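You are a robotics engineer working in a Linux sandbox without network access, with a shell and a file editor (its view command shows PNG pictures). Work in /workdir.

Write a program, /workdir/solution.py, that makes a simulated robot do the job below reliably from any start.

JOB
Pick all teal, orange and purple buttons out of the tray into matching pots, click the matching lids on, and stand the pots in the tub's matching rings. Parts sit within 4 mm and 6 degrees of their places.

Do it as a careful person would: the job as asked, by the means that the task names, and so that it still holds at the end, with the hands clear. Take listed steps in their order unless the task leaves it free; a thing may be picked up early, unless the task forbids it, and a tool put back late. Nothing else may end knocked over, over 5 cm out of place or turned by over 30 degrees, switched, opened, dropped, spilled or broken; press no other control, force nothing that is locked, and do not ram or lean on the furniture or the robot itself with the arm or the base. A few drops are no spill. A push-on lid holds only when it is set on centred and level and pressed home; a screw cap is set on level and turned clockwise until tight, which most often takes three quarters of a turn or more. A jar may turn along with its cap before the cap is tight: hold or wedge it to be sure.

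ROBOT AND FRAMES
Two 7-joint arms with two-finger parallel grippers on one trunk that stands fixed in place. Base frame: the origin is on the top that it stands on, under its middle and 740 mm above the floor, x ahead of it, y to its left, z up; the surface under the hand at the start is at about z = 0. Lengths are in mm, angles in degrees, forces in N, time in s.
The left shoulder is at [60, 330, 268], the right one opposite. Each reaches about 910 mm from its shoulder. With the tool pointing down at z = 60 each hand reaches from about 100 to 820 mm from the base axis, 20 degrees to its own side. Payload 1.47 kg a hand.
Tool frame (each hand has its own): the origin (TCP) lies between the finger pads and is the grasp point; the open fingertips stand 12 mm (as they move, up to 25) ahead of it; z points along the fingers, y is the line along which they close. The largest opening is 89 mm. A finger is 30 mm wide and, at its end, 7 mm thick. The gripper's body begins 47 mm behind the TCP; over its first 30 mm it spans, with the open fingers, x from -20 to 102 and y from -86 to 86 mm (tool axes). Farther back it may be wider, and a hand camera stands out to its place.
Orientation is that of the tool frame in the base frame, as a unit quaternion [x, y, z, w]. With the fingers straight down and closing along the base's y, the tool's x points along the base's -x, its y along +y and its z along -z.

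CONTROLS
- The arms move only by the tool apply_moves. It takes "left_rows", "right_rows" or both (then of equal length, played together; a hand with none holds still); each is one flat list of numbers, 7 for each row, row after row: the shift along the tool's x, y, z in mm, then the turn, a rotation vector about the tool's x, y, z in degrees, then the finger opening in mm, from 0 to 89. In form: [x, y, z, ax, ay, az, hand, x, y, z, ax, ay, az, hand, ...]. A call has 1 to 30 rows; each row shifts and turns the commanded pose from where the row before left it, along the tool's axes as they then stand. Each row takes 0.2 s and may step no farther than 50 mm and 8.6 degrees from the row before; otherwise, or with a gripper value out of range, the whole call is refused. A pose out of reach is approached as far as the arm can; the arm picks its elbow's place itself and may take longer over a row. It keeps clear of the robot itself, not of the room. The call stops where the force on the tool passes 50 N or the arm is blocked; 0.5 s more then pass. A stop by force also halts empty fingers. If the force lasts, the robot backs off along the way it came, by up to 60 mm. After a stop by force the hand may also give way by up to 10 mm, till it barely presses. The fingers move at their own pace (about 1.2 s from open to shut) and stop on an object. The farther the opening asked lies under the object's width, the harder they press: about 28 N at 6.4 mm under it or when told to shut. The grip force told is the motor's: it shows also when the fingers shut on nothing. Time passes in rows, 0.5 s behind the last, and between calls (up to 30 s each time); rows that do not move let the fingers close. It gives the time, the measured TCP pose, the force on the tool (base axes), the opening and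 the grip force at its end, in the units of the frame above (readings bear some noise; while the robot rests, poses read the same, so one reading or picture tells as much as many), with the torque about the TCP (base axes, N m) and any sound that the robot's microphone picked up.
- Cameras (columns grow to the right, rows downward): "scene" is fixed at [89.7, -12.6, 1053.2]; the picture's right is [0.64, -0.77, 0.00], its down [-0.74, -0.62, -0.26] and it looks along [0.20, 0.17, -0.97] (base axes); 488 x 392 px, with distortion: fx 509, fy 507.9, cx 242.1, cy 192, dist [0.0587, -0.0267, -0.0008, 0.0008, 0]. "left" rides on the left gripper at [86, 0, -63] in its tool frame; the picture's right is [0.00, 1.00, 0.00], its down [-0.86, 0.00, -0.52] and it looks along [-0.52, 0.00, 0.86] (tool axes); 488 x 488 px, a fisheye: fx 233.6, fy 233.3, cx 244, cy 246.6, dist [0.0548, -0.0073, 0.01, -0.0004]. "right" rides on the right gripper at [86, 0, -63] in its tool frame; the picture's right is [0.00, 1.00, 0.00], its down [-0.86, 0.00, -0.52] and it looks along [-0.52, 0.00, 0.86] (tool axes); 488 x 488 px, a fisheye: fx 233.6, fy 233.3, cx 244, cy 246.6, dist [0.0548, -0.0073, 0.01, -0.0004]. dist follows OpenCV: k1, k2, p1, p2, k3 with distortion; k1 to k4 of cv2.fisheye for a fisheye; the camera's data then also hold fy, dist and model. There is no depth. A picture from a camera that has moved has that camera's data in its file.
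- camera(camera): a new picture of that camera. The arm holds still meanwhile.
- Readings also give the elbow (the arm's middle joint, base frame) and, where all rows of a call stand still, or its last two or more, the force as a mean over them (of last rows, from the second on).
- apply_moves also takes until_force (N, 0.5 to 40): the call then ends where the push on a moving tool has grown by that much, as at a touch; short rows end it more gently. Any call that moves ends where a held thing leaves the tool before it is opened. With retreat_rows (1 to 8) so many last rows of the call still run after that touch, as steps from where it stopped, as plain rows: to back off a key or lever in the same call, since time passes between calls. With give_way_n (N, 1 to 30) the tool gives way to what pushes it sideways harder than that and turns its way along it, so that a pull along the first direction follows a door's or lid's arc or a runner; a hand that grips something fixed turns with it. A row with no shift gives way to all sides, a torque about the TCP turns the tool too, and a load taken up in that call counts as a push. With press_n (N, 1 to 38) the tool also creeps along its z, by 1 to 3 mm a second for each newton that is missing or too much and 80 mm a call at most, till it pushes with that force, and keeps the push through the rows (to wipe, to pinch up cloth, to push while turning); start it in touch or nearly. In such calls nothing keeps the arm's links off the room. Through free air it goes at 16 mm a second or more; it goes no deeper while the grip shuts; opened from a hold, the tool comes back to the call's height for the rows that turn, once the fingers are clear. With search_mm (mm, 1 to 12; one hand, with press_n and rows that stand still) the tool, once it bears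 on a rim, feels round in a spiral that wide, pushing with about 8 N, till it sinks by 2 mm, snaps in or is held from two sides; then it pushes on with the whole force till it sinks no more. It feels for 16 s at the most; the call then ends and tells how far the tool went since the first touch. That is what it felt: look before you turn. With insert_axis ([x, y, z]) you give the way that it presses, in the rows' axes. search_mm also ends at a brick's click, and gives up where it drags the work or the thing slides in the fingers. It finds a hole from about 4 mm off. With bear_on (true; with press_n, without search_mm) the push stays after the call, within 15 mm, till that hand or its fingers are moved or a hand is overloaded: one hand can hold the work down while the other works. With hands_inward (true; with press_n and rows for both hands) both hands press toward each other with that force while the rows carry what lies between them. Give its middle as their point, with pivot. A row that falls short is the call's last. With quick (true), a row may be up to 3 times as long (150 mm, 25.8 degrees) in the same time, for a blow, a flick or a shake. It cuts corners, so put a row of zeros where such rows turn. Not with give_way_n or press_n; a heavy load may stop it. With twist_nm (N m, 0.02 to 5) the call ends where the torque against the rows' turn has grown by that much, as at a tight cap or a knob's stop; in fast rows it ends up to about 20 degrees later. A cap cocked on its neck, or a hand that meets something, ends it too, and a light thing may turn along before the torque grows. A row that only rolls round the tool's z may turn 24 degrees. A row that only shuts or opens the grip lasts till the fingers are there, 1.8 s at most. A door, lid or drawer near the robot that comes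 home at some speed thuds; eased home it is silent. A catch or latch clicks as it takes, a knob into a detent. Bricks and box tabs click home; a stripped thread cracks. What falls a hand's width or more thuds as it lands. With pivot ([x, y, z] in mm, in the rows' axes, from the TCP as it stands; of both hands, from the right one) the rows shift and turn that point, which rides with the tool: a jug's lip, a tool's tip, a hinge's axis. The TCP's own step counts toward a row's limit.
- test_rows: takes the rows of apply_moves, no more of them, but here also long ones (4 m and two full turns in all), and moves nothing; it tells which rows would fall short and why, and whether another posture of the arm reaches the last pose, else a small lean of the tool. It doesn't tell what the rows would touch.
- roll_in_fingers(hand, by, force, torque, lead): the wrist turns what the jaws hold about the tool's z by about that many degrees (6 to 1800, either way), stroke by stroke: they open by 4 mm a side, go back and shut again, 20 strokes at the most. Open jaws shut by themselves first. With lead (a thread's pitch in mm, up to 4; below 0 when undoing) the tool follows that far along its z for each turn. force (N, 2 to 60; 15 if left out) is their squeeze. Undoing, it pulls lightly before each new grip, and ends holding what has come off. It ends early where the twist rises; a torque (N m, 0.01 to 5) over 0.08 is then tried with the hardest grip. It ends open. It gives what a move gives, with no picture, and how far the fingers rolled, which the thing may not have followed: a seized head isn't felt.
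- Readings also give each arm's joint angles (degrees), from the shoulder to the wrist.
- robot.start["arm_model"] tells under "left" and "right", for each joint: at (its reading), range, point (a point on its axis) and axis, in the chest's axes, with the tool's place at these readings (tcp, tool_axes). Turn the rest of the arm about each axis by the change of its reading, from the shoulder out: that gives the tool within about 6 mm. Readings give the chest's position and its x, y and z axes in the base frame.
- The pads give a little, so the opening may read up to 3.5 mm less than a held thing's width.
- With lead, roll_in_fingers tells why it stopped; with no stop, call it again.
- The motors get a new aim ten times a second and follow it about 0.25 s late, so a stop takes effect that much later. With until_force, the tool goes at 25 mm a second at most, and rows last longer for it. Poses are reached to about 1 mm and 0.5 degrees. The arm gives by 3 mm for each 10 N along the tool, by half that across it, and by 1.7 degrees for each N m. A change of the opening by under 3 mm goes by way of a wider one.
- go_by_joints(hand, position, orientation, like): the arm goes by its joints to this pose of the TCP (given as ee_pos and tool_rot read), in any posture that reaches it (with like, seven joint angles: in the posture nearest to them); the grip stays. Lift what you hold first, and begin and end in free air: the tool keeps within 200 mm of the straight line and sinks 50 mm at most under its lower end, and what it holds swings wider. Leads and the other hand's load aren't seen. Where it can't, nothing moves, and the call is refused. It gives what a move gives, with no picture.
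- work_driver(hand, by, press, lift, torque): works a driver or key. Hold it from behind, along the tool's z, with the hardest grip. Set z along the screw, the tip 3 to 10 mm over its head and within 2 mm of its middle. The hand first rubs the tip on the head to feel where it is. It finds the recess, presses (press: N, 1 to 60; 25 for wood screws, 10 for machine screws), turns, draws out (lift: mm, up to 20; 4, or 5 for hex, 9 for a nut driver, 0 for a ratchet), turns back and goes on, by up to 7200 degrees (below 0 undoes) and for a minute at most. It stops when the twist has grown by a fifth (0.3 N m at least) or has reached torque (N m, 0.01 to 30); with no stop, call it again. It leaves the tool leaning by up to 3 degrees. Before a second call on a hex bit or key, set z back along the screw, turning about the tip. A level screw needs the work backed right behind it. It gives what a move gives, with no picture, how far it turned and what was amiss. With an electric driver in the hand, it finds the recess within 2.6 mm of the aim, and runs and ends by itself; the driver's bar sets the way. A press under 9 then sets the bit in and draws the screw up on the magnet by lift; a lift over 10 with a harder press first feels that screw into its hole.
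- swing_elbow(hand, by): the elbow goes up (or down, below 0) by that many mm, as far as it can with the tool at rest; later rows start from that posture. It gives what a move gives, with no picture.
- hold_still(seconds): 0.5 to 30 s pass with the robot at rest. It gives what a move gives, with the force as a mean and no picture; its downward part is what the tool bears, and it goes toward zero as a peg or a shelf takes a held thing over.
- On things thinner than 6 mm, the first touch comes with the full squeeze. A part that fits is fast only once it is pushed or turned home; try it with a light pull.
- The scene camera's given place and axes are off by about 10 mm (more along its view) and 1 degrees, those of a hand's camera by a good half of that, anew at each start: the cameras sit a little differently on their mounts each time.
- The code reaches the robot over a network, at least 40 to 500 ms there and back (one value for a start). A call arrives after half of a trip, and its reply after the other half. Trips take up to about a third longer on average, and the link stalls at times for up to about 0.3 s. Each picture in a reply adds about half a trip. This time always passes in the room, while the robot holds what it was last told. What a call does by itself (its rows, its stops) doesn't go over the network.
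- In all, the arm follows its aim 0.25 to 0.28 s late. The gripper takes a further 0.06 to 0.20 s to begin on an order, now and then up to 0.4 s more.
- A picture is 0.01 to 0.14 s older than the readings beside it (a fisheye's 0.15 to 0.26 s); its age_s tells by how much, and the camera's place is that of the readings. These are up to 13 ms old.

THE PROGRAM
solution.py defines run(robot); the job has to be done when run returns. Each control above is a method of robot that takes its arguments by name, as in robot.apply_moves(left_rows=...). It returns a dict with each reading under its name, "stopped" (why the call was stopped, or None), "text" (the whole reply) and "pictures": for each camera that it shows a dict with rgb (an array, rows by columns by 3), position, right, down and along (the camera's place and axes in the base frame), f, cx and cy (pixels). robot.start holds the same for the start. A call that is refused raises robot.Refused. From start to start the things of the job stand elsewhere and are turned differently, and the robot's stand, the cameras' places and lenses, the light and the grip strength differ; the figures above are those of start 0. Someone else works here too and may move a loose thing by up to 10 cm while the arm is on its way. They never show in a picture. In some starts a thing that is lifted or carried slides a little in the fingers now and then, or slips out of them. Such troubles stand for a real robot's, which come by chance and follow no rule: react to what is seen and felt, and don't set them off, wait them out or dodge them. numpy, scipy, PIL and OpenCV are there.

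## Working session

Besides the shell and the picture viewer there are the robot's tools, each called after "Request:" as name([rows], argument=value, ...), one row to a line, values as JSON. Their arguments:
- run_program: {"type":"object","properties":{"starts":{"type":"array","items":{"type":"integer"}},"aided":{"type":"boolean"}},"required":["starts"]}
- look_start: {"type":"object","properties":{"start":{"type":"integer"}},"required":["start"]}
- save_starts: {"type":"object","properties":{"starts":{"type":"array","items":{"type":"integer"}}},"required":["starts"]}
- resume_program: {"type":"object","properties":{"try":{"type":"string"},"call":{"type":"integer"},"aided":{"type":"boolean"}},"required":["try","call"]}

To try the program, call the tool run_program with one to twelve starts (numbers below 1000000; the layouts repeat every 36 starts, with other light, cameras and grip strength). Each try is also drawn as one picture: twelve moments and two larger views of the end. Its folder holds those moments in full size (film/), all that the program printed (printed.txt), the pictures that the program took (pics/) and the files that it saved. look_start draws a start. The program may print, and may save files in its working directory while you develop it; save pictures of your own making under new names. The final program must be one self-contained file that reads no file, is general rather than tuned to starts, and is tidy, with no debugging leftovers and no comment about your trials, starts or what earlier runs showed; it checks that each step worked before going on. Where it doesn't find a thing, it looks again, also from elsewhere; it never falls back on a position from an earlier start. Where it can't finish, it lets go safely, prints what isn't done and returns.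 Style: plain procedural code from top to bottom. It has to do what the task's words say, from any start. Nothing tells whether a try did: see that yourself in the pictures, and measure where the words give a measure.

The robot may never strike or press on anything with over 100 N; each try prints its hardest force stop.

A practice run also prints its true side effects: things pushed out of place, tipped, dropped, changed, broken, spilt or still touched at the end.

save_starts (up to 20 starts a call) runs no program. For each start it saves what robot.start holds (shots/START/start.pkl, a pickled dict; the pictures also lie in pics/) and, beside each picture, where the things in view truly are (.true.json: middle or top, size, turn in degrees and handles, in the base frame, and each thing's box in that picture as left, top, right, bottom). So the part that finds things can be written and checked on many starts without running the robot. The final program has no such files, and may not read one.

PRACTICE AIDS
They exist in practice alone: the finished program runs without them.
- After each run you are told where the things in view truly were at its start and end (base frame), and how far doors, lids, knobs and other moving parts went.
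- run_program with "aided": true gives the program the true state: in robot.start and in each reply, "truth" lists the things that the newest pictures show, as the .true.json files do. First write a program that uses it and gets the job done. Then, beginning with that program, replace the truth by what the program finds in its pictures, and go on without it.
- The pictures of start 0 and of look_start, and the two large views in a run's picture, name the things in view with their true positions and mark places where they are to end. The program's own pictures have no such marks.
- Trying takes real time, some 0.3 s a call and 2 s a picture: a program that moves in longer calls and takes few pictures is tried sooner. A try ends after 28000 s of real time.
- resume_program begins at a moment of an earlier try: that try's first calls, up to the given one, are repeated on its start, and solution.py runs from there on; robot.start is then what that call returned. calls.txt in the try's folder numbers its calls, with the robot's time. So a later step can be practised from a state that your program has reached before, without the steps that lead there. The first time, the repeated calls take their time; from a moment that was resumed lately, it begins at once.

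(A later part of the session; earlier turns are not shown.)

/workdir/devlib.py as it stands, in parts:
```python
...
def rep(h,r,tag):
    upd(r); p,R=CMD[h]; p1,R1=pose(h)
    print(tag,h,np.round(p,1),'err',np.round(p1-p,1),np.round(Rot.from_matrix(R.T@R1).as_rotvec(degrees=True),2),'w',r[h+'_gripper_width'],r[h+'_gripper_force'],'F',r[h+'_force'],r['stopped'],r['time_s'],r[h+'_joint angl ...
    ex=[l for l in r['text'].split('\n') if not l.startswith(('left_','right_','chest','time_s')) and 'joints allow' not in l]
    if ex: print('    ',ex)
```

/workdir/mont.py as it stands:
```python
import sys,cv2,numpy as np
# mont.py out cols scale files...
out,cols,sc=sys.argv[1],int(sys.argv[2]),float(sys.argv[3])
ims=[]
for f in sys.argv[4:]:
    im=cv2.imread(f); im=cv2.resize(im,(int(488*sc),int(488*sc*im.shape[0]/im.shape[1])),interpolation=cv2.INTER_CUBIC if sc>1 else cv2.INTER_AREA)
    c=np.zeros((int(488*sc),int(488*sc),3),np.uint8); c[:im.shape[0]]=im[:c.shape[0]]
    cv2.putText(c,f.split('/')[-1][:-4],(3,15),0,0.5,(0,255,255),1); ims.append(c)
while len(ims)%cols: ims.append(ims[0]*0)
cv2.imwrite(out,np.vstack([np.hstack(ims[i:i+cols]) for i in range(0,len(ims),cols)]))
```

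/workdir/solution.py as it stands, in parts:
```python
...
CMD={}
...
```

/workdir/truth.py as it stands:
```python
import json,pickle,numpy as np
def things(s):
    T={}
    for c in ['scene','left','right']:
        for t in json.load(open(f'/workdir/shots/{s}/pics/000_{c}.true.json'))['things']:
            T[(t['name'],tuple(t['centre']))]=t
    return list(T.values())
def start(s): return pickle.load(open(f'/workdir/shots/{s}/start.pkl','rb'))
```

```bash
cd /workdir; cut -c1-250 runs/005_start0/printed.txt | head -n -8; python3 mont.py tmp/a.png 4 1 $(ls runs/005_start0/pics/*.png | grep -v 000_)
```

```text
mc left [250. 560. 300.] err [ 26.4 -13.5   8.7] [ 0.03  0.11 27.49] w 88.8 0.1 F [-0.1, 0.0, 0.2] None 4.1 [-175.3, -103.8, 27.6, 122.9, 59.5, 148.6, 175.4] [355.6, 333.3, 243.7]
     ['left hand out of reach, approached as far as the arm can: row 16 (row 16: joint 1, 7 at its end (1 is at the shoulder); short by 4.0 mm and 4.0 degrees)']
  hold left [250. 560. 300.] err [ 26.6 -13.8   9. ] [ 0.03  0.11 27.64] w 88.8 0.1 F [1.1, -0.7, 0.1] None 5.8 [-175.2, -103.8, 27.6, 122.9, 59.5, 148.5, 175.4] [355.6, 333.3, 243.7]
mc right [ 400. -330.  250.] err [ 54.1 133.2  38.4] [ 0.58 -0.08 37.38] w 88.8 0.1 F [-0.3, 0.2, -0.2] stopped in row 9 (right hand): the arm was blocked (upper arm on something outside); the commanded pose is now the measured one 10.5 [-56.0, 72.6,
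     ['the right upper arm leant on something, up to 106 N', 'hardest press of base, trunk or arm so far: 95 N', 'stops so far: 1', 'stopped in row 9 (right hand): the arm was blocked (upper arm on something outside); the commanded pose is now the me
  hold right [ 454.1 -196.8  288.4] err [-0.1 -0.2  0. ] [0. 0. 0.] w 88.8 0.1 F [0.1, -0.4, -0.4] None 12.2 [-56.1, 72.7, 121.9, 114.1, -60.0, 109.7, -164.3] [249.1, -532.0, 380.8]
     ['hardest press of base, trunk or arm so far: 95 N', 'stops so far: 1']
  hold right [ 454.1 -196.8  288.4] err [-0.1 -0.2  0. ] [0. 0. 0.] w 88.8 0.1 F [0.9, -0.5, 0.1] None 13.9 [-56.1, 72.7, 121.9, 114.1, -60.0, 109.7, -164.3] [249.1, -532.0, 380.8]
     ['hardest press of base, trunk or arm so far: 95 N', 'stops so far: 1']
mc right [ 300. -280.  250.] err [145.5  90.2  36.5] [  0.42   0.55 119.9 ] w 88.8 0.0 F [0.5, 0.1, -0.2] stopped in row 3 (right hand): the arm was blocked (upper arm on something outside); the commanded pose is now the measured one 15.9 [-55.2, 73.
     ['the right upper arm leant on something, up to 41 N', 'hardest press of base, trunk or arm so far: 95 N', 'stops so far: 2', 'stopped in row 3 (right hand): the arm was blocked (upper arm on something outside); the commanded pose is now the mea
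  hold right [ 445.5 -189.8  286.5] err [ 0.  -0.1  0. ] [ 0.06 -0.1   0.  ] w 88.8 0.0 F [0.1, 0.0, 0.0] None 17.6 [-55.3, 73.5, 122.5, 115.4, -60.1, 110.1, -169.8] [254.9, -527.1, 378.6]
     ['hardest press of base, trunk or arm so far: 95 N', 'stops so far: 2']
mc right [ 300. -280.   50.] err [138.6  97.4 225.7] [  0.27   0.95 114.24] w 88.8 0.0 F [0.5, -1.4, 0.7] stopped in row 3 (right hand): the arm was blocked; the commanded pose is now the measured one 19.5 [-53.8, 75.7, 122.5, 117.3, -61.5, 110.8, -1
     ['right hand out of reach, approached as far as the arm can: row 3 (row 3: joint 2, 7 at its end (1 is at the shoulder); short by 5.0 mm and 2.0 degrees)', 'the right upper arm leant on something, up to 50 N', 'hardest press of base, trunk or ar
  hold right [ 438.6 -182.6  275.7] err [ 0.1 -0.1  0. ] [0. 0. 0.] w 88.8 0.1 F [0.5, 0.1, 0.2] None 21.2 [-53.9, 75.7, 122.5, 117.3, -61.5, 110.8, -173.0] [259.2, -526.4, 365.4]
     ['hardest press of base, trunk or arm so far: 95 N', 'stops so far: 3']
mc right [ 302. -280.   50.] err [118.6  83.9 192.3] [ 0.39  0.65 98.27] w 88.8 0.0 F [0.2, 0.6, -0.1] None 22.5 [-24.2, 115.4, 148.8, 122.4, -84.8, 152.1, -175.2] [332.4, -422.8, 183.9]
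     ['right hand out of reach, approached as far as the arm can: row 3 (row 3: joint 7 at its end (1 is at the shoulder); short by 17.0 mm and 7.0 degrees)', 'hardest press of base, trunk or arm so far: 95 N', 'stops so far: 3']
  hold right [ 302. -280.   50.] err [118.2  83.8 192.4] [ 0.13  0.91 98.27] w 88.8 0.0 F [-0.2, 0.6, 0.4] None 24.2 [-24.1, 115.2, 148.7, 122.4, -84.7, 152.2, -175.0] [332.2, -424.2, 183.1]
     ['hardest press of base, trunk or arm so far: 95 N', 'stops so far: 3']
mc right [ 302. -281.   50.] err [117.3  85.6 192.6] [ 0.13  0.91 98.27] w 88.8 0.3 F [0.2, 0.2, -0.7] None 25.1 [-25.5, 114.3, 147.3, 122.5, -83.9, 150.7, -175.0] [330.3, -428.0, 188.6]
     ['hardest press of base, trunk or arm so far: 95 N', 'stops so far: 3']
  hold right [ 302. -281.   50.] err [117.2  85.6 192.6] [ 0.13  0.91 98.27] w 88.8 0.0 F [-0.4, -0.2, 0.5] None 26.8 [-25.5, 114.4, 147.4, 122.5, -83.9, 150.7, -175.0] [329.8, -427.1, 188.2]
     ['hardest press of base, trunk or arm so far: 95 N', 'stops so far: 3']
mc right [ 300. -280.   40.] err [120.6  86.5 194.2] [ 0.13  0.91 98.27] w 88.8 0.1 F [0.2, 0.2, -0.3] None 28.7 [-22.2, 117.6, 149.9, 123.3, -87.1, 153.9, -175.3] [330.3, -412.0, 174.0]
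     ['hardest press of base, trunk or arm so far: 95 N', 'stops so far: 3']
  hold right [ 300. -280.   40.] err [120.6  86.5 194.2] [ 0.13  0.91 98.27] w 88.8 0.1 F [0.5, -0.5, 0.0] None 30.4 [-22.2, 117.6, 149.9, 123.3, -87.1, 153.9, -175.3] [330.3, -412.0, 174.0]
     ['hardest press of base, trunk or arm so far: 95 N', 'stops so far: 3']
mc right [ 300. -280.    5.] err [117.9  87.1 222.2] [ 0.13  0.91 98.27] w 88.8 0.0 F [0.5, -0.1, 0.9] None 32.1 [-24.6, 117.8, 147.5, 124.7, -86.6, 151.9, -175.5] [325.4, -420.9, 169.4]
     ['right hand out of reach, approached as far as the arm can: row 5 (row 5: joint 2, 7 at its end (1 is at the shoulder); short by 4.0 mm and 0.0 degrees)', 'hardest press of base, trunk or arm so far: 95 N', 'stops so far: 3']
  hold right [ 300. -280.    5.] err [117.9  87.2 222.3] [ 0.13  0.91 98.27] w 88.8 0.1 F [0.5, 0.0, 0.5] None 33.8 [-24.6, 117.8, 147.5, 124.6, -86.6, 151.9, -175.5] [325.4, -420.9, 169.4]
     ['hardest press of base, trunk or arm so far: 95 N', 'stops so far: 3']
mc right [ 300. -280.   40.] err [118.2  86.  222.2] [ 0.13  0.91 98.27] w 60.0 0.0 F [-0.5, 0.4, 0.1] None 35.5 [-27.1, 109.3, 146.2, 119.9, -80.0, 148.1, -174.1] [329.8, -437.3, 212.7]
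     ['hardest press of base, trunk or arm so far: 95 N', 'stops so far: 3']
  hold right [ 300. -280.   40.] err [118.2  86.  222.2] [ 0.13  0.91 98.27] w 60.0 0.0 F [0.4, 0.3, -0.9] None 37.2 [-27.1, 109.3, 146.2, 119.9, -80.0, 148.1, -174.1] [329.8, -437.3, 212.7]
     ['hardest press of base, trunk or arm so far: 95 N', 'stops so far: 3']
mc right [ 300. -280.    5.] err [118.   87.9 223.2] [ 0.13  0.78 98.35] w 60.0 0.0 F [0.4, 0.1, 0.9] None 41.5 [-26.3, 116.6, 145.9, 124.5, -85.4, 150.1, -175.5] [324.8, -427.2, 176.8]
     ['hardest press of base, trunk or arm so far: 95 N', 'stops so far: 3']
  hold right [ 300. -280.    5.] err [118.   88.  223.2] [ 0.13  0.91 98.27] w 60.0 0.0 F [0.3, 0.3, -0.7] None 43.2 [-26.3, 116.5, 145.8, 124.5, -85.4, 150.1, -175.5] [325.6, -430.4, 174.4]
     ['hardest press of base, trunk or arm so far: 95 N', 'stops so far: 3']
mc right [ 300. -280.   40.] err [117.9  87.9 222.8] [ 0.13  0.91 98.27] w 32.0 0.1 F [-0.2, 0.5, 0.1] None 44.9 [-28.6, 108.1, 144.6, 119.9, -79.1, 146.2, -174.3] [330.5, -441.9, 217.5]
     ['hardest press of base, trunk or arm so far: 95 N', 'stops so far: 3']
  hold right [ 300. -280.   40.] err [117.9  87.9 222.8] [ 0.13  0.91 98.27] w 32.0 0.0 F [0.9, 0.3, -0.4] None 46.6 [-28.6, 108.1, 144.6, 119.9, -79.1, 146.2, -174.3] [330.5, -441.9, 217.5]
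     ['hardest press of base, trunk or arm so far: 95 N', 'stops so far: 3']
mc right [ 300. -280.    5.] err [118.9  88.2 223.1] [ 0.13  0.78 98.27] w 32.0 0.0 F [0.3, 0.5, 0.0] None 50.9 [-25.4, 117.1, 146.6, 124.4, -86.0, 150.8, -175.6] [326.3, -423.7, 174.7]
     ['hardest press of base, trunk or arm so far: 95 N', 'stops so far: 3']
  hold right [ 300. -280.    5.] err [118.8  88.4 223.1] [ 0.13  0.91 98.27] w 32.0 0.1 F [-0.8, 0.0, -0.3] None 52.6 [-25.4, 117.0, 146.5, 124.4, -86.0, 150.8, -175.5] [326.3, -423.7, 174.7]
     ['hardest press of base, trunk or arm so far: 95 N', 'stops so far: 3']
mc right [ 300. -280.   40.] err [117.2  86.4 223.7] [ 0.13  0.91 98.27] w 18.8 0.1 F [-0.6, 0.2, 0.6] None 54.4 [-28.1, 108.4, 145.4, 119.9, -79.1, 146.9, -174.1] [332.5, -440.1, 216.7]
     ['hardest press of base, trunk or arm so far: 95 N', 'stops so far: 3']
  hold right [ 300. -280.   40.] err [117.1  86.4 223.7] [ 0.13  0.91 98.27] w 18.8 0.0 F [-0.3, -0.1, 0.5] None 56.1 [-28.1, 108.4, 145.4, 119.9, -79.1, 146.9, -174.1] [332.5, -440.1, 216.7]
     ['hardest press of base, trunk or arm so far: 95 N', 'stops so far: 3']
mc right [ 300. -280.    5.] err [119.3  88.  224.2] [ 0.26  0.78 98.27] w 18.8 0.1 F [0.3, -0.8, -0.2] None 60.4 [-24.7, 117.3, 147.3, 124.2, -86.4, 151.6, -175.5] [328.2, -421.8, 174.4]
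     ['hardest press of base, trunk or arm so far: 95 N', 'stops so far: 3']
  hold right [ 300. -280.    5.] err [119.2  88.1 224.2] [ 0.13  0.91 98.27] w 18.8 0.2 F [0.5, -0.9, -0.3] None 62.1 [-24.7, 117.2, 147.2, 124.2, -86.4, 151.6, -175.5] [328.2, -421.8, 174.4]
     ['hardest press of base, trunk or arm so far: 95 N', 'stops so far: 3']
mc right [ 300. -280.   40.] err [118.4  88.7 223.8] [ 0.13  0.78 98.27] w 0.1 22.5 F [-0.2, 0.8, -0.3] None 63.8 [-27.0, 108.7, 145.9, 119.5, -79.8, 147.6, -174.0] [333.8, -433.8, 214.8]
     ['hardest press of base, trunk or arm so far: 95 N', 'stops so far: 3']
  hold right [ 300. -280.   40.] err [118.4  88.7 223.7] [ 0.13  0.91 98.27] w 0.1 22.7 F [0.4, -0.3, 0.6] None 65.5 [-27.0, 108.7, 145.9, 119.5, -79.8, 147.6, -174.0] [333.8, -433.8, 214.8]
     ['hardest press of base, trunk or arm so far: 95 N', 'stops so far: 3']
mc right [ 300. -280.    5.] err [117.6  86.9 225.4] [ 0.13  0.78 98.27] w 0.1 22.4 F [-0.2, -0.2, -0.7] None 69.8 [-27.1, 115.7, 145.3, 124.3, -84.6, 149.3, -175.4] [324.3, -433.8, 182.6]
     ['hardest press of base, trunk or arm so far: 95 N', 'stops so far: 3']
  hold right [ 300. -280.    5.] err [117.6  86.8 225.4] [ 0.13  0.78 98.27] w 0.1 22.9 F [0.9, -0.2, 0.4] None 71.5 [-27.2, 115.6, 145.2, 124.3, -84.6, 149.3, -175.4] [324.3, -433.8, 182.6]
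     ['hardest press of base, trunk or arm so far: 95 N', 'stops so far: 3']
mc right [ 300. -280.  150.] err [118.1  89.7 226.9] [ 0.13  0.65 98.11] w 83.3 0.1 F [0.1, 0.1, -0.8] None 73.0 [-25.2, 87.8, 148.7, 100.9, -70.0, 146.6, -174.4] [336.2, -426.3, 322.8]
     ['hardest press of base, trunk or arm so far: 95 N', 'stops so far: 3']
  hold right [ 300. -280.  150.] err [118.   89.7 226.1] [ 0.13  0.78 98.11] w 88.9 0.0 F [-0.3, -0.3, 0.1] None 74.7 [-25.2, 87.9, 148.7, 101.0, -70.0, 146.6, -174.4] [335.8, -430.8, 321.9]
     ['hardest press of base, trunk or arm so far: 95 N', 'stops so far: 3']
mc right [230. -60. 150.] err [ 207.9 -127.2  225.9] [-0.13  0.52 98.44] w 88.9 0.0 F [-0.3, 0.6, -0.4] None 75.6 [-15.6, 91.8, 155.6, 96.9, -79.9, 155.5, -175.0] [350.4, -387.2, 307.4]
     ["right hand out of reach, approached as far as the arm can: row 1 (row 1: the arm would meet the robot's body; short by 16.0 mm and 0.0 degrees)", 'hardest press of base, trunk or arm so far: 95 N', 'stops so far: 3']
  hold right [230. -60. 150.] err [ 208.  -127.4  225.9] [ 0.    0.78 98.6 ] w 88.9 0.0 F [0.2, 0.8, 0.2] None 77.3 [-15.6, 91.8, 155.5, 97.0, -80.0, 155.6, -175.1] [350.4, -387.2, 307.4]
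     ['hardest press of base, trunk or arm so far: 95 N', 'stops so far: 3']
mc right [230. -60. 200.] err [ 210.2 -127.3  227. ] [41.69  0.78 89.01] w 88.9 0.0 F [0.6, -0.2, -0.1] None 79.1 [-26.5, 95.6, 161.4, 108.5, -79.8, 136.0, -161.0] [332.8, -445.2, 290.9]
     ['hardest press of base, trunk or arm so far: 95 N', 'stops so far: 3']
  hold right [230. -60. 200.] err [ 210.3 -127.6  227.1] [41.62  0.68 88.85] w 88.9 0.0 F [0.6, -0.2, -0.9] None 80.8 [-26.5, 95.7, 161.4, 108.5, -79.8, 136.0, -161.0] [332.4, -443.8, 288.8]
     ['hardest press of base, trunk or arm so far: 95 N', 'stops so far: 3']
mc right [300. -60. 200.] err [ 128.9 -194.9  225.3] [ 5.709e+01 -2.000e-02  8.020e+01] w 88.9 0.1 F [-0.9, -0.9, 0.8] None 83.6 [-43.3, 86.2, 155.1, 126.1, -87.6, 139.2, -102.2] [287.5, -511.6, 334.4]
     ['hardest press of base, trunk or arm so far: 95 N', 'stops so far: 3']
  hold right [300. -60. 200.] err [ 128.9 -194.8  225.4] [ 5.692e+01 -5.000e-02  8.001e+01] w 88.9 0.1 F [0.2, 0.6, -0.4] None 85.3 [-43.2, 86.2, 155.1, 126.1, -87.6, 139.2, -102.3] [287.5, -511.6, 334.4]
     ['hardest press of base, trunk or arm so far: 95 N', 'stops so far: 3']
mc left [400. 330. 300.] err [-98.4 -58.    8.4] [ 0.    0.   27.59] w 88.8 0.1 F [0.2, 0.6, -0.4] None 88.5 [-120.1, -106.9, 21.5, 128.8, 46.6, 151.2, 128.6] [227.1, 87.8, 231.0]
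     ['hardest press of base, trunk or arm so far: 95 N', 'stops so far: 3']
mc left [300. 120. 190.] err [-71.2  96.1  73.2] [ 0.11  0.   -8.6 ] w 88.8 0.0 F [-0.9, -1.0, 0.3] None 90.1 [-96.2, -115.6, 21.7, 141.2, 41.1, 149.6, 119.6] [112.8, 46.8, 185.8]
     ["left hand out of reach, approached as far as the arm can: row 4 (row 4: the arm would meet the robot's body; short by 25.0 mm and 6.0 degrees)", 'hardest press of base, trunk or arm so far: 95 N', 'stops so far: 3']
mc left [300. 120. 190.] err [-70.9  96.2  73.4] [ 0.11  0.11 -8.72] w 59.0 0.2 F [-1.1, -0.9, -0.1] None 92.7 [-96.3, -115.6, 21.7, 141.2, 41.1, 149.6, 119.6] [111.4, 49.0, 184.8]
     ['hardest press of base, trunk or arm so far: 95 N', 'stops so far: 3']
mc left [300. 120. 190.] err [-70.9  96.2  73.3] [ 0.11  0.11 -8.72] w 30.1 0.1 F [0.7, 0.1, -0.2] None 95.1 [-96.3, -115.6, 21.7, 141.2, 41.1, 149.6, 119.6] [111.4, 49.0, 184.8]
     ['hardest press of base, trunk or arm so far: 95 N', 'stops so far: 3']
mc left [300. 120. 190.] err [-72.1  96.3  75.9] [  0.    -0.17 -38.05] w 88.7 0.1 F [-0.1, -0.5, 0.3] stopped in row 10 (left hand): the arm was blocked (arm near the robot's body); the commanded pose is now the measured one 98.0 [-96.3, -115.1, 21.
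     ['hardest press of base, trunk or arm so far: 95 N', 'stops so far: 4', "stopped in row 10 (left hand): the arm was blocked (arm near the robot's body); the commanded pose is now the measured one"]
mc left [300. 120. 190.] err [-69.5  93.3  72.8] [  0.08  -0.08 -37.13] w 58.7 0.0 F [-0.3, -0.5, 0.2] None 99.7 [-96.1, -115.8, 21.8, 141.0, 41.7, 149.9, 58.8] [112.6, 49.9, 183.4]
     ["left hand out of reach, approached as far as the arm can: row 1 (row 1: the arm would meet the robot's body; short by 25.0 mm and 6.0 degrees)", 'hardest press of base, trunk or arm so far: 95 N', 'stops so far: 4']
mc left [300. 120. 190.] err [-69.5  93.4  72.8] [ -0.08  -0.08 -36.92] w 30.0 0.1 F [0.3, -0.1, -0.1] None 102.3 [-96.0, -115.8, 21.8, 141.0, 41.8, 149.9, 58.7] [109.2, 49.5, 183.6]
     ['hardest press of base, trunk or arm so far: 95 N', 'stops so far: 4']
mc left [330. 200. 300.] err [-124.6   96.3   76.6] [  0.16  -0.16 -36.92] w 88.9 0.1 F [-0.1, 0.2, 0.6] None 104.2 [-97.5, -87.5, 18.1, 128.9, 26.1, 135.6, 49.5] [114.0, 44.4, 332.0]
     ['hardest press of base, trunk or arm so far: 95 N', 'stops so far: 4']
mc left [330. 450. 300.] err [-272.7   46.6   76.5] [ -0.43  -0.65 -36.81] w 88.9 0.1 F [0.5, 0.1, -0.3] None 106.1 [-83.8, -58.2, -3.1, 134.3, -2.4, 104.5, 10.7] [31.0, 112.1, 466.5]
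     ['hardest press of base, trunk or arm so far: 95 N', 'stops so far: 4']
mc right [300. -60. 200.] err [ 129.1 -195.3  225.8] [  2.9    0.79 103.79] w 88.9 0.0 F [0.4, -0.4, 0.1] None 109.2 [-26.0, 84.5, 158.2, 93.3, -73.4, 155.3, -175.5] [326.4, -440.6, 343.6]
     ["right hand out of reach, approached as far as the arm can: row 12 (row 12: the arm would meet the robot's body; short by 0.0 mm and 6.0 degrees)", 'hardest press of base, trunk or arm so far: 95 N', 'stops so far: 4']
```

View /workdir/tmp/a.png

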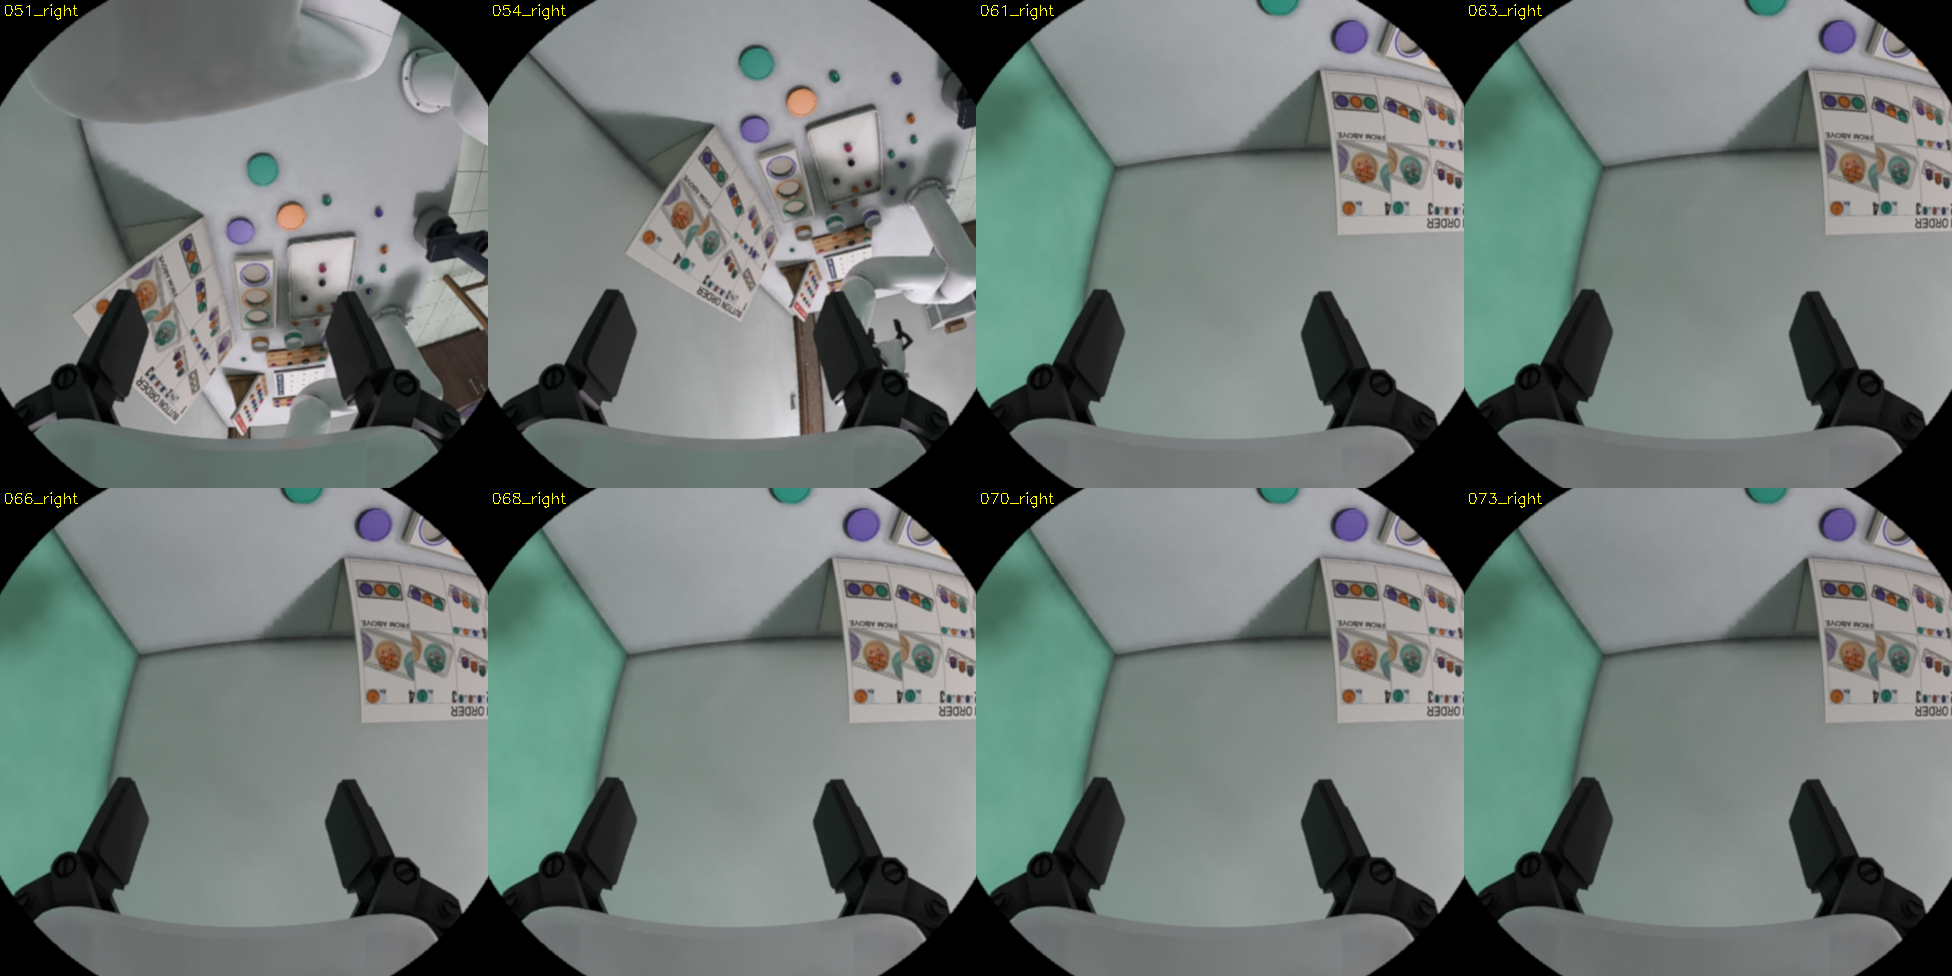

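```bash
cd /workdir; python3 - <<'E'
from truth import *
for s in range(36):
    T=things(s); S=start(s); out=[]
    for t in T:
        c=np.array(t['centre'][:2]); l=np.linalg.norm(c-[60,330]); r=np.linalg.norm(c-[60,-330]); o=np.linalg.norm(c)
        if l<215 or r<230 or o<150 or c[0]>510 or (l>690 and r>690): out.append(f"{t['name'].split()[-1][:3]}({c[0]:.0f},{c[1]:.0f}) L{l:.0f} R{r:.0f}")
    print(s,'; '.join(out), '| j', [int(S[h+'_joint angles'][i]) for h in('left','right') for i in (2,6)])
# nearest neighbour stats
for a,b in (('coat','coat'),('coat','pot'),('pot','pot'),('coat','lid')):
    d=[]
    for s in range(36):
        T=things(s)
        d+=[np.linalg.norm(np.subtract(t['centre'][:2],u['centre'][:2])) for t in T for u in T if t is not u and a in t['name'] and b in u['name']]
    print(a,b,np.sort(d)[:14].round())
E
```

```text
0 but(527,433) L478 R895; but(131,48) L291 R385; pot(245,345) L186 R700; but(150,176) L178 R514; but(175,272) L129 R613 | j [15, 151, 33, -143]
1 but(137,153) L193 R489; but(586,367) L527 R873; but(267,340) L207 R701; pot(113,224) L119 R557; but(250,283) L196 R642 | j [13, 161, 3, -140]
2 lid(202,-343) L688 R143 | j [4, -141, 37, 107]
3 but(161,187) L175 R527; pot(515,417) L463 R875 | j [26, 113, 18, -142]
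4 but(155,274) L110 R611; but(123,137) L203 R471; but(131,216) L134 R551; but(170,344) L111 R683; pot(273,304) L215 R669 | j [-32, -147, 5, -147]
5 but(185,327) L125 R669; but(230,319) L170 R671 | j [-49, -136, 1, -141]
6 but(179,159) L208 R503; but(154,275) L109 R612; but(214,276) L163 R625; pot(93,115) L218 R446; but(169,201) L169 R542 | j [39, 155, 3, -139]
7 but(136,197) L153 R532; but(249,253) L204 R613; pot(555,313) L495 R811; but(119,-52) L387 R284; but(187,195) L185 R540; lid(225,-177) L533 R225 | j [-21, -138, -24, -138]
8 but(154,254) L121 R592; but(124,173) L170 R507; but(226,349) L167 R699; but(168,313) L109 R652 | j [-37, -139, 14, -139]
9 but(242,272) L191 R629; but(126,0) L337 R337; but(597,369) L538 R881; but(139,214) L140 R550; but(130,52) L287 R388; but(198,296) L142 R641 | j [-47, -135, -6, -141]
10 but(185,346) L126 R687; but(155,267) L114 R605; but(112,170) L168 R503; but(209,271) L160 R619; but(164,155) L204 R496 | j [-11, -150, -41, -143]
11 but(116,198) L143 R531; but(160,143) L212 R483; but(162,-205) L545 R161 | j [-47, -134, 3, -138]
12 but(233,269) L183 R623; but(173,163) L202 R506; but(535,492) L502 R949; pot(240,446) L214 R797; but(188,374) L135 R716; lid(590,-79) L669 R586 | j [8, 148, 9, -136]
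13 but(216,338) L156 R686; but(129,209) L139 R543 | j [32, 155, 10, -136]
14 but(174,334) L114 R674; but(147,180) L173 R517; pot(246,315) L187 R671 | j [-51, -151, -13, -141]
15 pot(127,221) L128 R555; but(137,12) L327 R351; pot(253,330) L193 R688; but(162,151) L206 R492; but(106,85) L249 R418; lid(120,-63) L398 R274 | j [-55, -153, -7, -150]
16 but(123,13) L323 R349; but(157,153) L202 R493; but(157,273) L113 R611; but(149,319) L90 R655 | j [-42, -159, 1, -141]
17 pot(513,425) L463 R880; but(240,307) L181 R662; but(218,367) L162 R715; but(163,155) L203 R496 | j [-14, -154, -50, -138]
18 pot(568,514) L540 R985; but(193,232) L165 R578; but(534,-50) L608 R551; pot(110,157) L180 R490 | j [20, 141, 4, -134]
19 pot(272,349) L213 R711; but(181,237) L153 R580 | j [-48, -144, 1, -140]
20 pot(225,316) L166 R667; but(149,-12) L353 R330; pot(109,188) L150 R520 | j [32, 156, 3, -140]
21 but(129,221) L129 R555; but(132,165) L180 R500; but(117,71) L265 R405 | j [12, 165, 4, -149]
22 but(194,354) L136 R697; but(130,27) L311 R364; but(149,281) L102 R617 | j [19, 156, 21, -140]
23 pot(137,224) L131 R559 | j [-66, -162, -22, -138]
24 but(113,179) L160 R512; but(245,269) L195 R627; but(248,388) L197 R742; but(102,68) L265 R400; but(219,435) L191 R781; pot(141,423) L123 R757; but(146,-22) L362 R320; but(51,215) L115 R545 | j [21, 148, 5, -136]
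25 pot(205,345) L146 R690; but(139,167) L181 R503; but(220,286) L166 R636; but(168,226) L150 R566 | j [40, 159, 1, -149]
26 but(229,278) L177 R631; but(96,135) L198 R466; pot(541,289) L483 R784; but(218,329) L158 R678; but(153,324) L93 R661 | j [24, 150, 6, -144]
27 but(100,108) L226 R440; but(228,308) L169 R660; but(160,276) L114 R614; but(164,153) L205 R494; but(105,152) L184 R484; pot(220,364) L164 R712; but(163,226) L146 R565 | j [25, 150, 4, -131]
28 but(146,188) L166 R525; pot(201,336) L141 R681 | j [31, 155, -5, -140]
29 but(157,268) L115 R606; but(119,29) L307 R364; but(168,212) L160 R553; pot(223,329) L163 R679 | j [-31, -147, 10, -140]
30 but(157,267) L116 R605 | j [-28, -151, 8, -142]
31 but(97,243) L95 R574; but(151,249) L122 R586; but(192,232) L164 R577 | j [-41, -138, 8, -144]
32 pot(588,291) L529 R815; but(115,82) L254 R416; but(217,203) L202 R556; pot(106,151) L185 R483; but(253,251) L209 R612; but(175,-137) L481 R225 | j [-16, -157, -12, -141]
33 but(181,208) L172 R551; but(553,-220) L739 R505; pot(266,287) L210 R650 | j [-4, -141, -40, -139]
34 but(173,362) L117 R701; but(100,108) L226 R440 | j [-16, -159, -52, -141]
35 but(255,255) L209 R617; but(132,238) L117 R573; but(178,280) L128 R621; but(221,315) L162 R665 | j [65, 152, -4, -138]
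coat coat [38. 38. 38. 38. 40. 40. 41. 41. 41. 41. 42. 42. 42. 42.]
coat pot [57. 57. 58. 59. 60. 60. 61. 61. 62. 62. 65. 65. 65. 66.]
pot pot [78. 78. 81. 81. 81. 81. 82. 82. 82. 82. 82. 82. 84. 84.]
coat lid [68. 68. 72. 73. 74. 74. 74. 77. 77. 77. 78. 79. 84. 85.]
```

```bash
cd /workdir; cat > devlib.py <<'E'
import numpy as np, cv2, pickle, os, sys, time, re
from scipy.spatial.transform import Rotation as Rot
ST={}; CMD={}
BASE={'left':np.array([60.,330,0]),'right':np.array([60.,-330,0])}
SG={'left':-1,'right':1}
def wrap(a): return (a+180)%360-180
def upd(r):
    for k,v in r.items():
        if k not in('pictures','text'): ST[k]=v
    return r
def pose(h): return np.array(ST[h+'_ee_pos'],float),Rot.from_quat(ST[h+'_tool_rot']).as_matrix()
# q = r, phi, z, rel, lean outward, lean sideways
def q2p(h,q):
    r,phi,z,rel,lo,ls=q; Z=Rot.from_euler('z',phi,degrees=True)
    R=(Z*Rot.from_rotvec([ls,-lo,0],degrees=True)*Rot.from_euler('z',rel+180,degrees=True)).as_matrix()@np.diag([-1.,1,-1])
    return BASE[h]+Z.apply([r,0,z]),R
def xy(h,x,y,z,yaw=None,rel=0,lo=0,ls=0):
    d=np.array([x,y,0])-BASE[h]; phi=np.degrees(np.arctan2(d[1],d[0]))
    return np.array([np.hypot(d[0],d[1]),phi,z,rel if yaw is None else wrap(yaw-phi-180),lo,ls])
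def rows_q(h,q0,q1,g,step=45,astep=8):
    n=1
    while True:
        P=[q2p(h,q0+(q1-q0)*i/n) for i in range(n+1)]
        rows=[list(a[1].T@(b[0]-a[0]))+list(Rot.from_matrix(a[1].T@b[1]).as_rotvec(degrees=True))+[g] for a,b in zip(P,P[1:])]
        A=np.array(rows)
        if np.linalg.norm(A[:,:3],axis=1).max()<=step+1e-6 and np.linalg.norm(A[:,3:6],axis=1).max()<=astep+1e-6: return rows
        n+=1
def flat(r): return [float(x) for q in r for x in q]
def rep(h,r,tag):
    upd(r); p,R=q2p(h,CMD[h]); p1,R1=pose(h)
    print(tag,h[0],np.round(p).astype(int),'err',np.round(p1-p,1),np.round(Rot.from_matrix(R.T@R1).as_rotvec(degrees=True),1),'w',r[h+'_gripper_width'],'Fz',r[h+'_force'][2],'t',r['time_s'],[int(a) for a in r[h+'_joint angles']],[int(a) for a in r[h+'_elbow']])
    ex=[l for l in r['text'].split('\n') if not l.startswith(('left_','right_','chest','time_s')) and 'joints allow' not in l]
    if ex: print('    ',ex)
def mq(robot,h,q,g,step=45,still=0,**k):
    q=np.array(q,float); rows=rows_q(h,CMD[h],q,g,step)+[[0]*6+[g]]*still
    t=robot.test_rows(**{h+'_rows':flat(rows_q(h,CMD[h],q,g,100,25))})['text']
    if 'every row' not in t: print('SKIP',h,q,t); return None
    for i in range(0,len(rows),30):
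        r=upd(robot.apply_moves(**{h+'_rows':flat(rows[i:i+30])},**k))
    CMD[h]=q; rep(h,r,'mq')
    if r['stopped']:
        p,R=pose(h); n=xy(h,*p); CMD[h][:3]=n[:3]
    return r
def home(robot,h,q):
    p,R=q2p(h,q); s=SG[h]
    r=robot.go_by_joints(hand=h,position=list(p),orientation=list(Rot.from_matrix(R).as_quat()),like=[s*q[1],-20,0,125,0,75,-s*q[3]])
    CMD[h]=np.array(q,float); rep(h,r,'home')
def short(t):
    m=re.search(r'\(row (\d+): ([^;]*)',t); return (int(m[1]),m[2][:24]) if m else (99,'')
E
cat devlib.py > solution.py; cat >> solution.py <<'E'
def run(robot):
    upd(robot.start)
    def hs(h): rep(h,robot.hold_still(seconds=1),'  hold')
    home(robot,'left',[350,20,300,130,0,0]); hs('left')
    home(robot,'right',[400,20,300,130,0,0]); hs('right')
    mq(robot,'left',[350,-30,200,0,0,0],89); hs('left')
    mq(robot,'right',[300,0,200,0,0,0],89); hs('right')
    def scan(h,qa,qb,n,g=35):
        qa=np.array(qa,float);qb=np.array(qb,float); top=qa.copy(); top[2]=150
        pre=rows_q(h,CMD[h],top,g,400,60)+rows_q(h,top,qa,g,400,60)
        rows=pre+sum([rows_q(h,qa+(qb-qa)*i/n,qa+(qb-qa)*(i+1)/n,g,400,60) for i in range(n)],[])
        i,why=short(robot.test_rows(**{h+'_rows':flat(rows)})['text'])
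        return np.round(qa+(qb-qa)*min(n,i-len(pre)-1)/n).astype(int)[:2],why
    for z in (25,130):
      for lo,ls in ((0,0),(-10,0),(-20,0),(-30,0),(0,25),(-15,20)):
        print('L in z',z,'lean',lo,ls,[(rel,int(scan('left',[280,-30,z,rel,lo,ls],[60,-30,z,rel,lo,ls],22)[0][0])) for rel in (-150,-90,-45,0,45,90,150)])
    mq(robot,'left',[300,70,300,0,0,0],89); hs('left')
    for z in (25,130):
      for lo in (0,15,30):
        print('R out z',z,'lean',lo,scan('right',[660,55,z,90,lo,0],[880,55,z,90,lo,0],22))
    for z in (25,130):
      for r_,lo in ((580,0),(660,0),(700,0),(580,20),(660,20),(760,25)):
        print('R round z',z,r_,lo,[(rel,[int(a) for a in q2p('right',list(scan('right',[r_,68,z,rel,lo,0],[r_,90,z,rel,lo,0],22)[0])+[0]*4)[0][:2]]) for rel in (-150,-90,0,90,150)])
    for z in (25,130,250):
      for r_ in (290,335,380,420):
        print('R pole z',z,r_,[(rel,[int(a) for a in q2p('right',list(scan('right',[r_,56,z,rel,0,0],[r_,100,z,rel,0,0],22)[0])+[0]*4)[0][:2]]) for rel in (-90,0,90)])
    mq(robot,'right',[300,10,50,0,0,0],89); hs('right')
    mq(robot,'right',[302,10,50,0,0,0],89)
    for g in (89,60,32,19,0):
        mq(robot,'right',[300,10,35,0,0,0],g,still=4)
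        mq(robot,'right',[300,10,5,0,0,0],g,step=1.5,until_force=3); print(pose('right')[0]); hs('right')
    mq(robot,'right',[300,10,150,0,0,0],89)
    mq(robot,'right',xy('right',200,-30,150,yaw=180),89); robot.camera(camera='right')
    mq(robot,'right',xy('right',250,-80,200,yaw=160,lo=-25),89); robot.camera(camera='right')
    mq(robot,'right',xy('right',330,-40,190,yaw=95,lo=40),89)
    for y in (-180,-90):
      for g in (89,59,30):
        mq(robot,'left',xy('left',320,130,170,yaw=y),g,still=4); robot.camera(camera='right')
E
```

```text
(no output)
```

Request:
run_program(starts=[0])

```text
start 0: the program ran to its end; ended at 133 s after 257 calls; force stops 0; side effects: none; picture: runs/006_start0/film.png
truly, at the start (base frame, mm): order tub middle [453.0, 138.0, 12.0], turned -94.0 degrees; teal button pot middle [362.0, 322.0, 21.0], turned 1.0 degrees; teal coat button middle [527.0, 433.0, 7.0], turned 89.0 degrees; teal coat button middle [284.0, -91.0, 7.0], turned 112.0 degrees; teal coat button middle [182.0, 132.0, 7.0], turned -171.0 degrees; teal coat button middle [121.0, 108.0, 7.0], turned 119.0 degrees; orange button pot middle [461.0, 324.0, 21.0], turned -89.0 degrees; orange coat button middle [287.0, 213.0, 11.0], turned 65.0 degrees; orange coat button middle [292.0, 277.0, 7.0], turned 124.0 degrees; orange coat button middle [353.0, 263.0, 7.0], turned -101.0 degrees; orange coat button middle [131.0, 48.0, 7.0], turned -24.0 degrees; purple button pot middle [245.0, 345.0, 21.0], turned -68.0 degrees; purple coat button middle [150.0, 176.0, 7.0], turned 168.0 degrees; purple coat button middle [175.0, 272.0, 7.0], turned -152.0 degrees; purple coat button middle [161.0, -53.0, 7.0], turned 8.0 degrees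; teal snap lid middle [405.0, -165.0, 5.0], turned 141.0 degrees
truly, at the end (base frame, mm): order tub middle [453.0, 138.0, 12.0], turned -94.0 degrees; teal button pot middle [362.0, 322.0, 21.0], turned 1.0 degrees; teal coat button middle [527.0, 433.0, 7.0], turned 89.0 degrees; teal coat button middle [284.0, -91.0, 7.0], turned 112.0 degrees; teal coat button middle [182.0, 132.0, 7.0], turned -171.0 degrees; teal coat button middle [121.0, 108.0, 7.0], turned 119.0 degrees; orange button pot middle [461.0, 324.0, 21.0], turned -89.0 degrees; orange coat button middle [287.0, 213.0, 11.0], turned 65.0 degrees; orange coat button middle [292.0, 277.0, 7.0], turned 124.0 degrees; orange coat button middle [353.0, 263.0, 7.0], turned -101.0 degrees; orange coat button middle [131.0, 48.0, 7.0], turned -24.0 degrees; purple button pot middle [245.0, 345.0, 21.0], turned -68.0 degrees; purple coat button middle [150.0, 176.0, 7.0], turned 168.0 degrees; purple coat button middle [175.0, 272.0, 7.0], turned -152.0 degrees; purple coat button middle [161.0, -53.0, 7.0], turned 8.0 degrees; teal snap lid middle [405.0, -165.0, 5.0], turned 141.0 degrees
8  0.6 -0.4] [-0.   0.2 -0.1] w 32.2 Fz 0.9 t 89.3 [-3, -4, 14, 163, 3, 20, -2] [89, -319, 563]
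mq r [ 355 -278   35] err [ 0.1  1.7 -0.6] [-0.   0.2 -0.4] w 19.0 Fz 0.2 t 91.2 [-3, -7, 14, 163, 4, 23, -3] [72, -317, 565]
mq r [ 355 -278    5] err [ 0.7  1.8 20.1] [-0.   0.2 -0.4] w 19.0 Fz 0.3 t 93.7 [-3, -4, 14, 163, 3, 20, -2] [86, -318, 563]
     ["stopped in row 8 (right hand): the force on the tool changed by as much as was asked; the commanded pose now lies on the row's line, as far along as the tool got"]
[ 356.1 -276.1   25.1]
  hold r [ 356 -276   25] err [0.1 0.1 0.1] [-0.   0.2 -0.1] w 19.0 Fz 0.5 t 95.4 [-3, -4, 14, 163, 3, 20, -2] [86, -318, 563]
mq r [ 355 -278   35] err [0.2 0.3 0.7] [-0.   0.2  0.1] w 0.0 Fz -0.3 t 97.3 [-3, -7, 14, 163, 4, 23, -3] [72, -315, 564]
mq r [ 355 -278    5] err [-0.4  0.  19.5] [-0.   0.2  0.1] w 0.0 Fz 0.7 t 100.0 [-3, -4, 14, 163, 3, 20, -2] [88, -318, 562]
     ["stopped in row 9 (right hand): the force on the tool changed by as much as was asked; the commanded pose now lies on the row's line, as far along as the tool got"]
[ 355.  -277.9   24.5]
  hold r [ 355 -278   24] err [-0.1  0.   0. ] [-0.   0.2  0.1] w 0.0 Fz 0.8 t 101.7 [-3, -4, 14, 163, 3, 20, -2] [88, -318, 562]
mq r [ 355 -278  150] err [-0.8  1.6  1.4] [0.1 0.2 0.2] w 67.8 Fz 0.4 t 103.2 [-1, -29, 11, 156, 7, 51, -5] [-37, -317, 551]
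mq r [200 -30 150] err [-0.8  1.7 -0.8] [ 0.   0.  -0.1] w 88.7 Fz 0.3 t 105.9 [19, -28, 44, 150, 24, 53, 45] [-55, -332, 543]
mq r [250 -80 200] err [0.  0.9 0.6] [ 0.  -0.   0.1] w 88.7 Fz 0.5 t 108.1 [3, -10, 47, 127, 5, 84, 66] [37, -292, 565]
mq r [330 -40 190] err [ 0.3  0.5 -0.1] [-0.2 -0.2  0. ] w 88.7 Fz -1.4 t 111.9 [20, -31, 39, 162, 74, 9, 76] [-61, -340, 539]
mq l [320 130 170] err [ 0.5  0.4 -1.3] [-0.5  0.   0.2] w 88.8 Fz -0.4 t 116.4 [21, -24, 15, 150, 8, 53, 30] [-17, 343, 555]
mq l [320 130 170] err [ 0.5  0.4 -1.4] [-0.5  0.   0.2] w 58.9 Fz 0.5 t 119.1 [21, -24, 15, 150, 8, 53, 30] [-17, 343, 555]
mq l [320 130 170] err [ 0.5  0.4 -1.4] [-0.5  0.   0.2] w 30.1 Fz -0.2 t 121.9 [21, -24, 15, 150, 8, 53, 30] [-17, 343, 555]
mq l [320 130 170] err [-0.3 -0.8  2. ] [-0.1 -0.2  0.3] w 89.0 Fz -0.6 t 127.1 [6, -27, 29, 149, 16, 55, 113] [-40, 317, 550]
mq l [320 130 170] err [-0.3 -0.7  1.8] [-0.1 -0.2  0.3] w 58.8 Fz -0.4 t 129.9 [6, -27, 29, 149, 16, 55, 113] [-40, 317, 550]
mq l [320 130 170] err [-0.3 -0.7  1.8] [-0.1 -0.2  0.3] w 29.6 Fz 0.0 t 132.8 [6, -27, 29, 149, 16, 55, 113] [-40, 317, 550]
```

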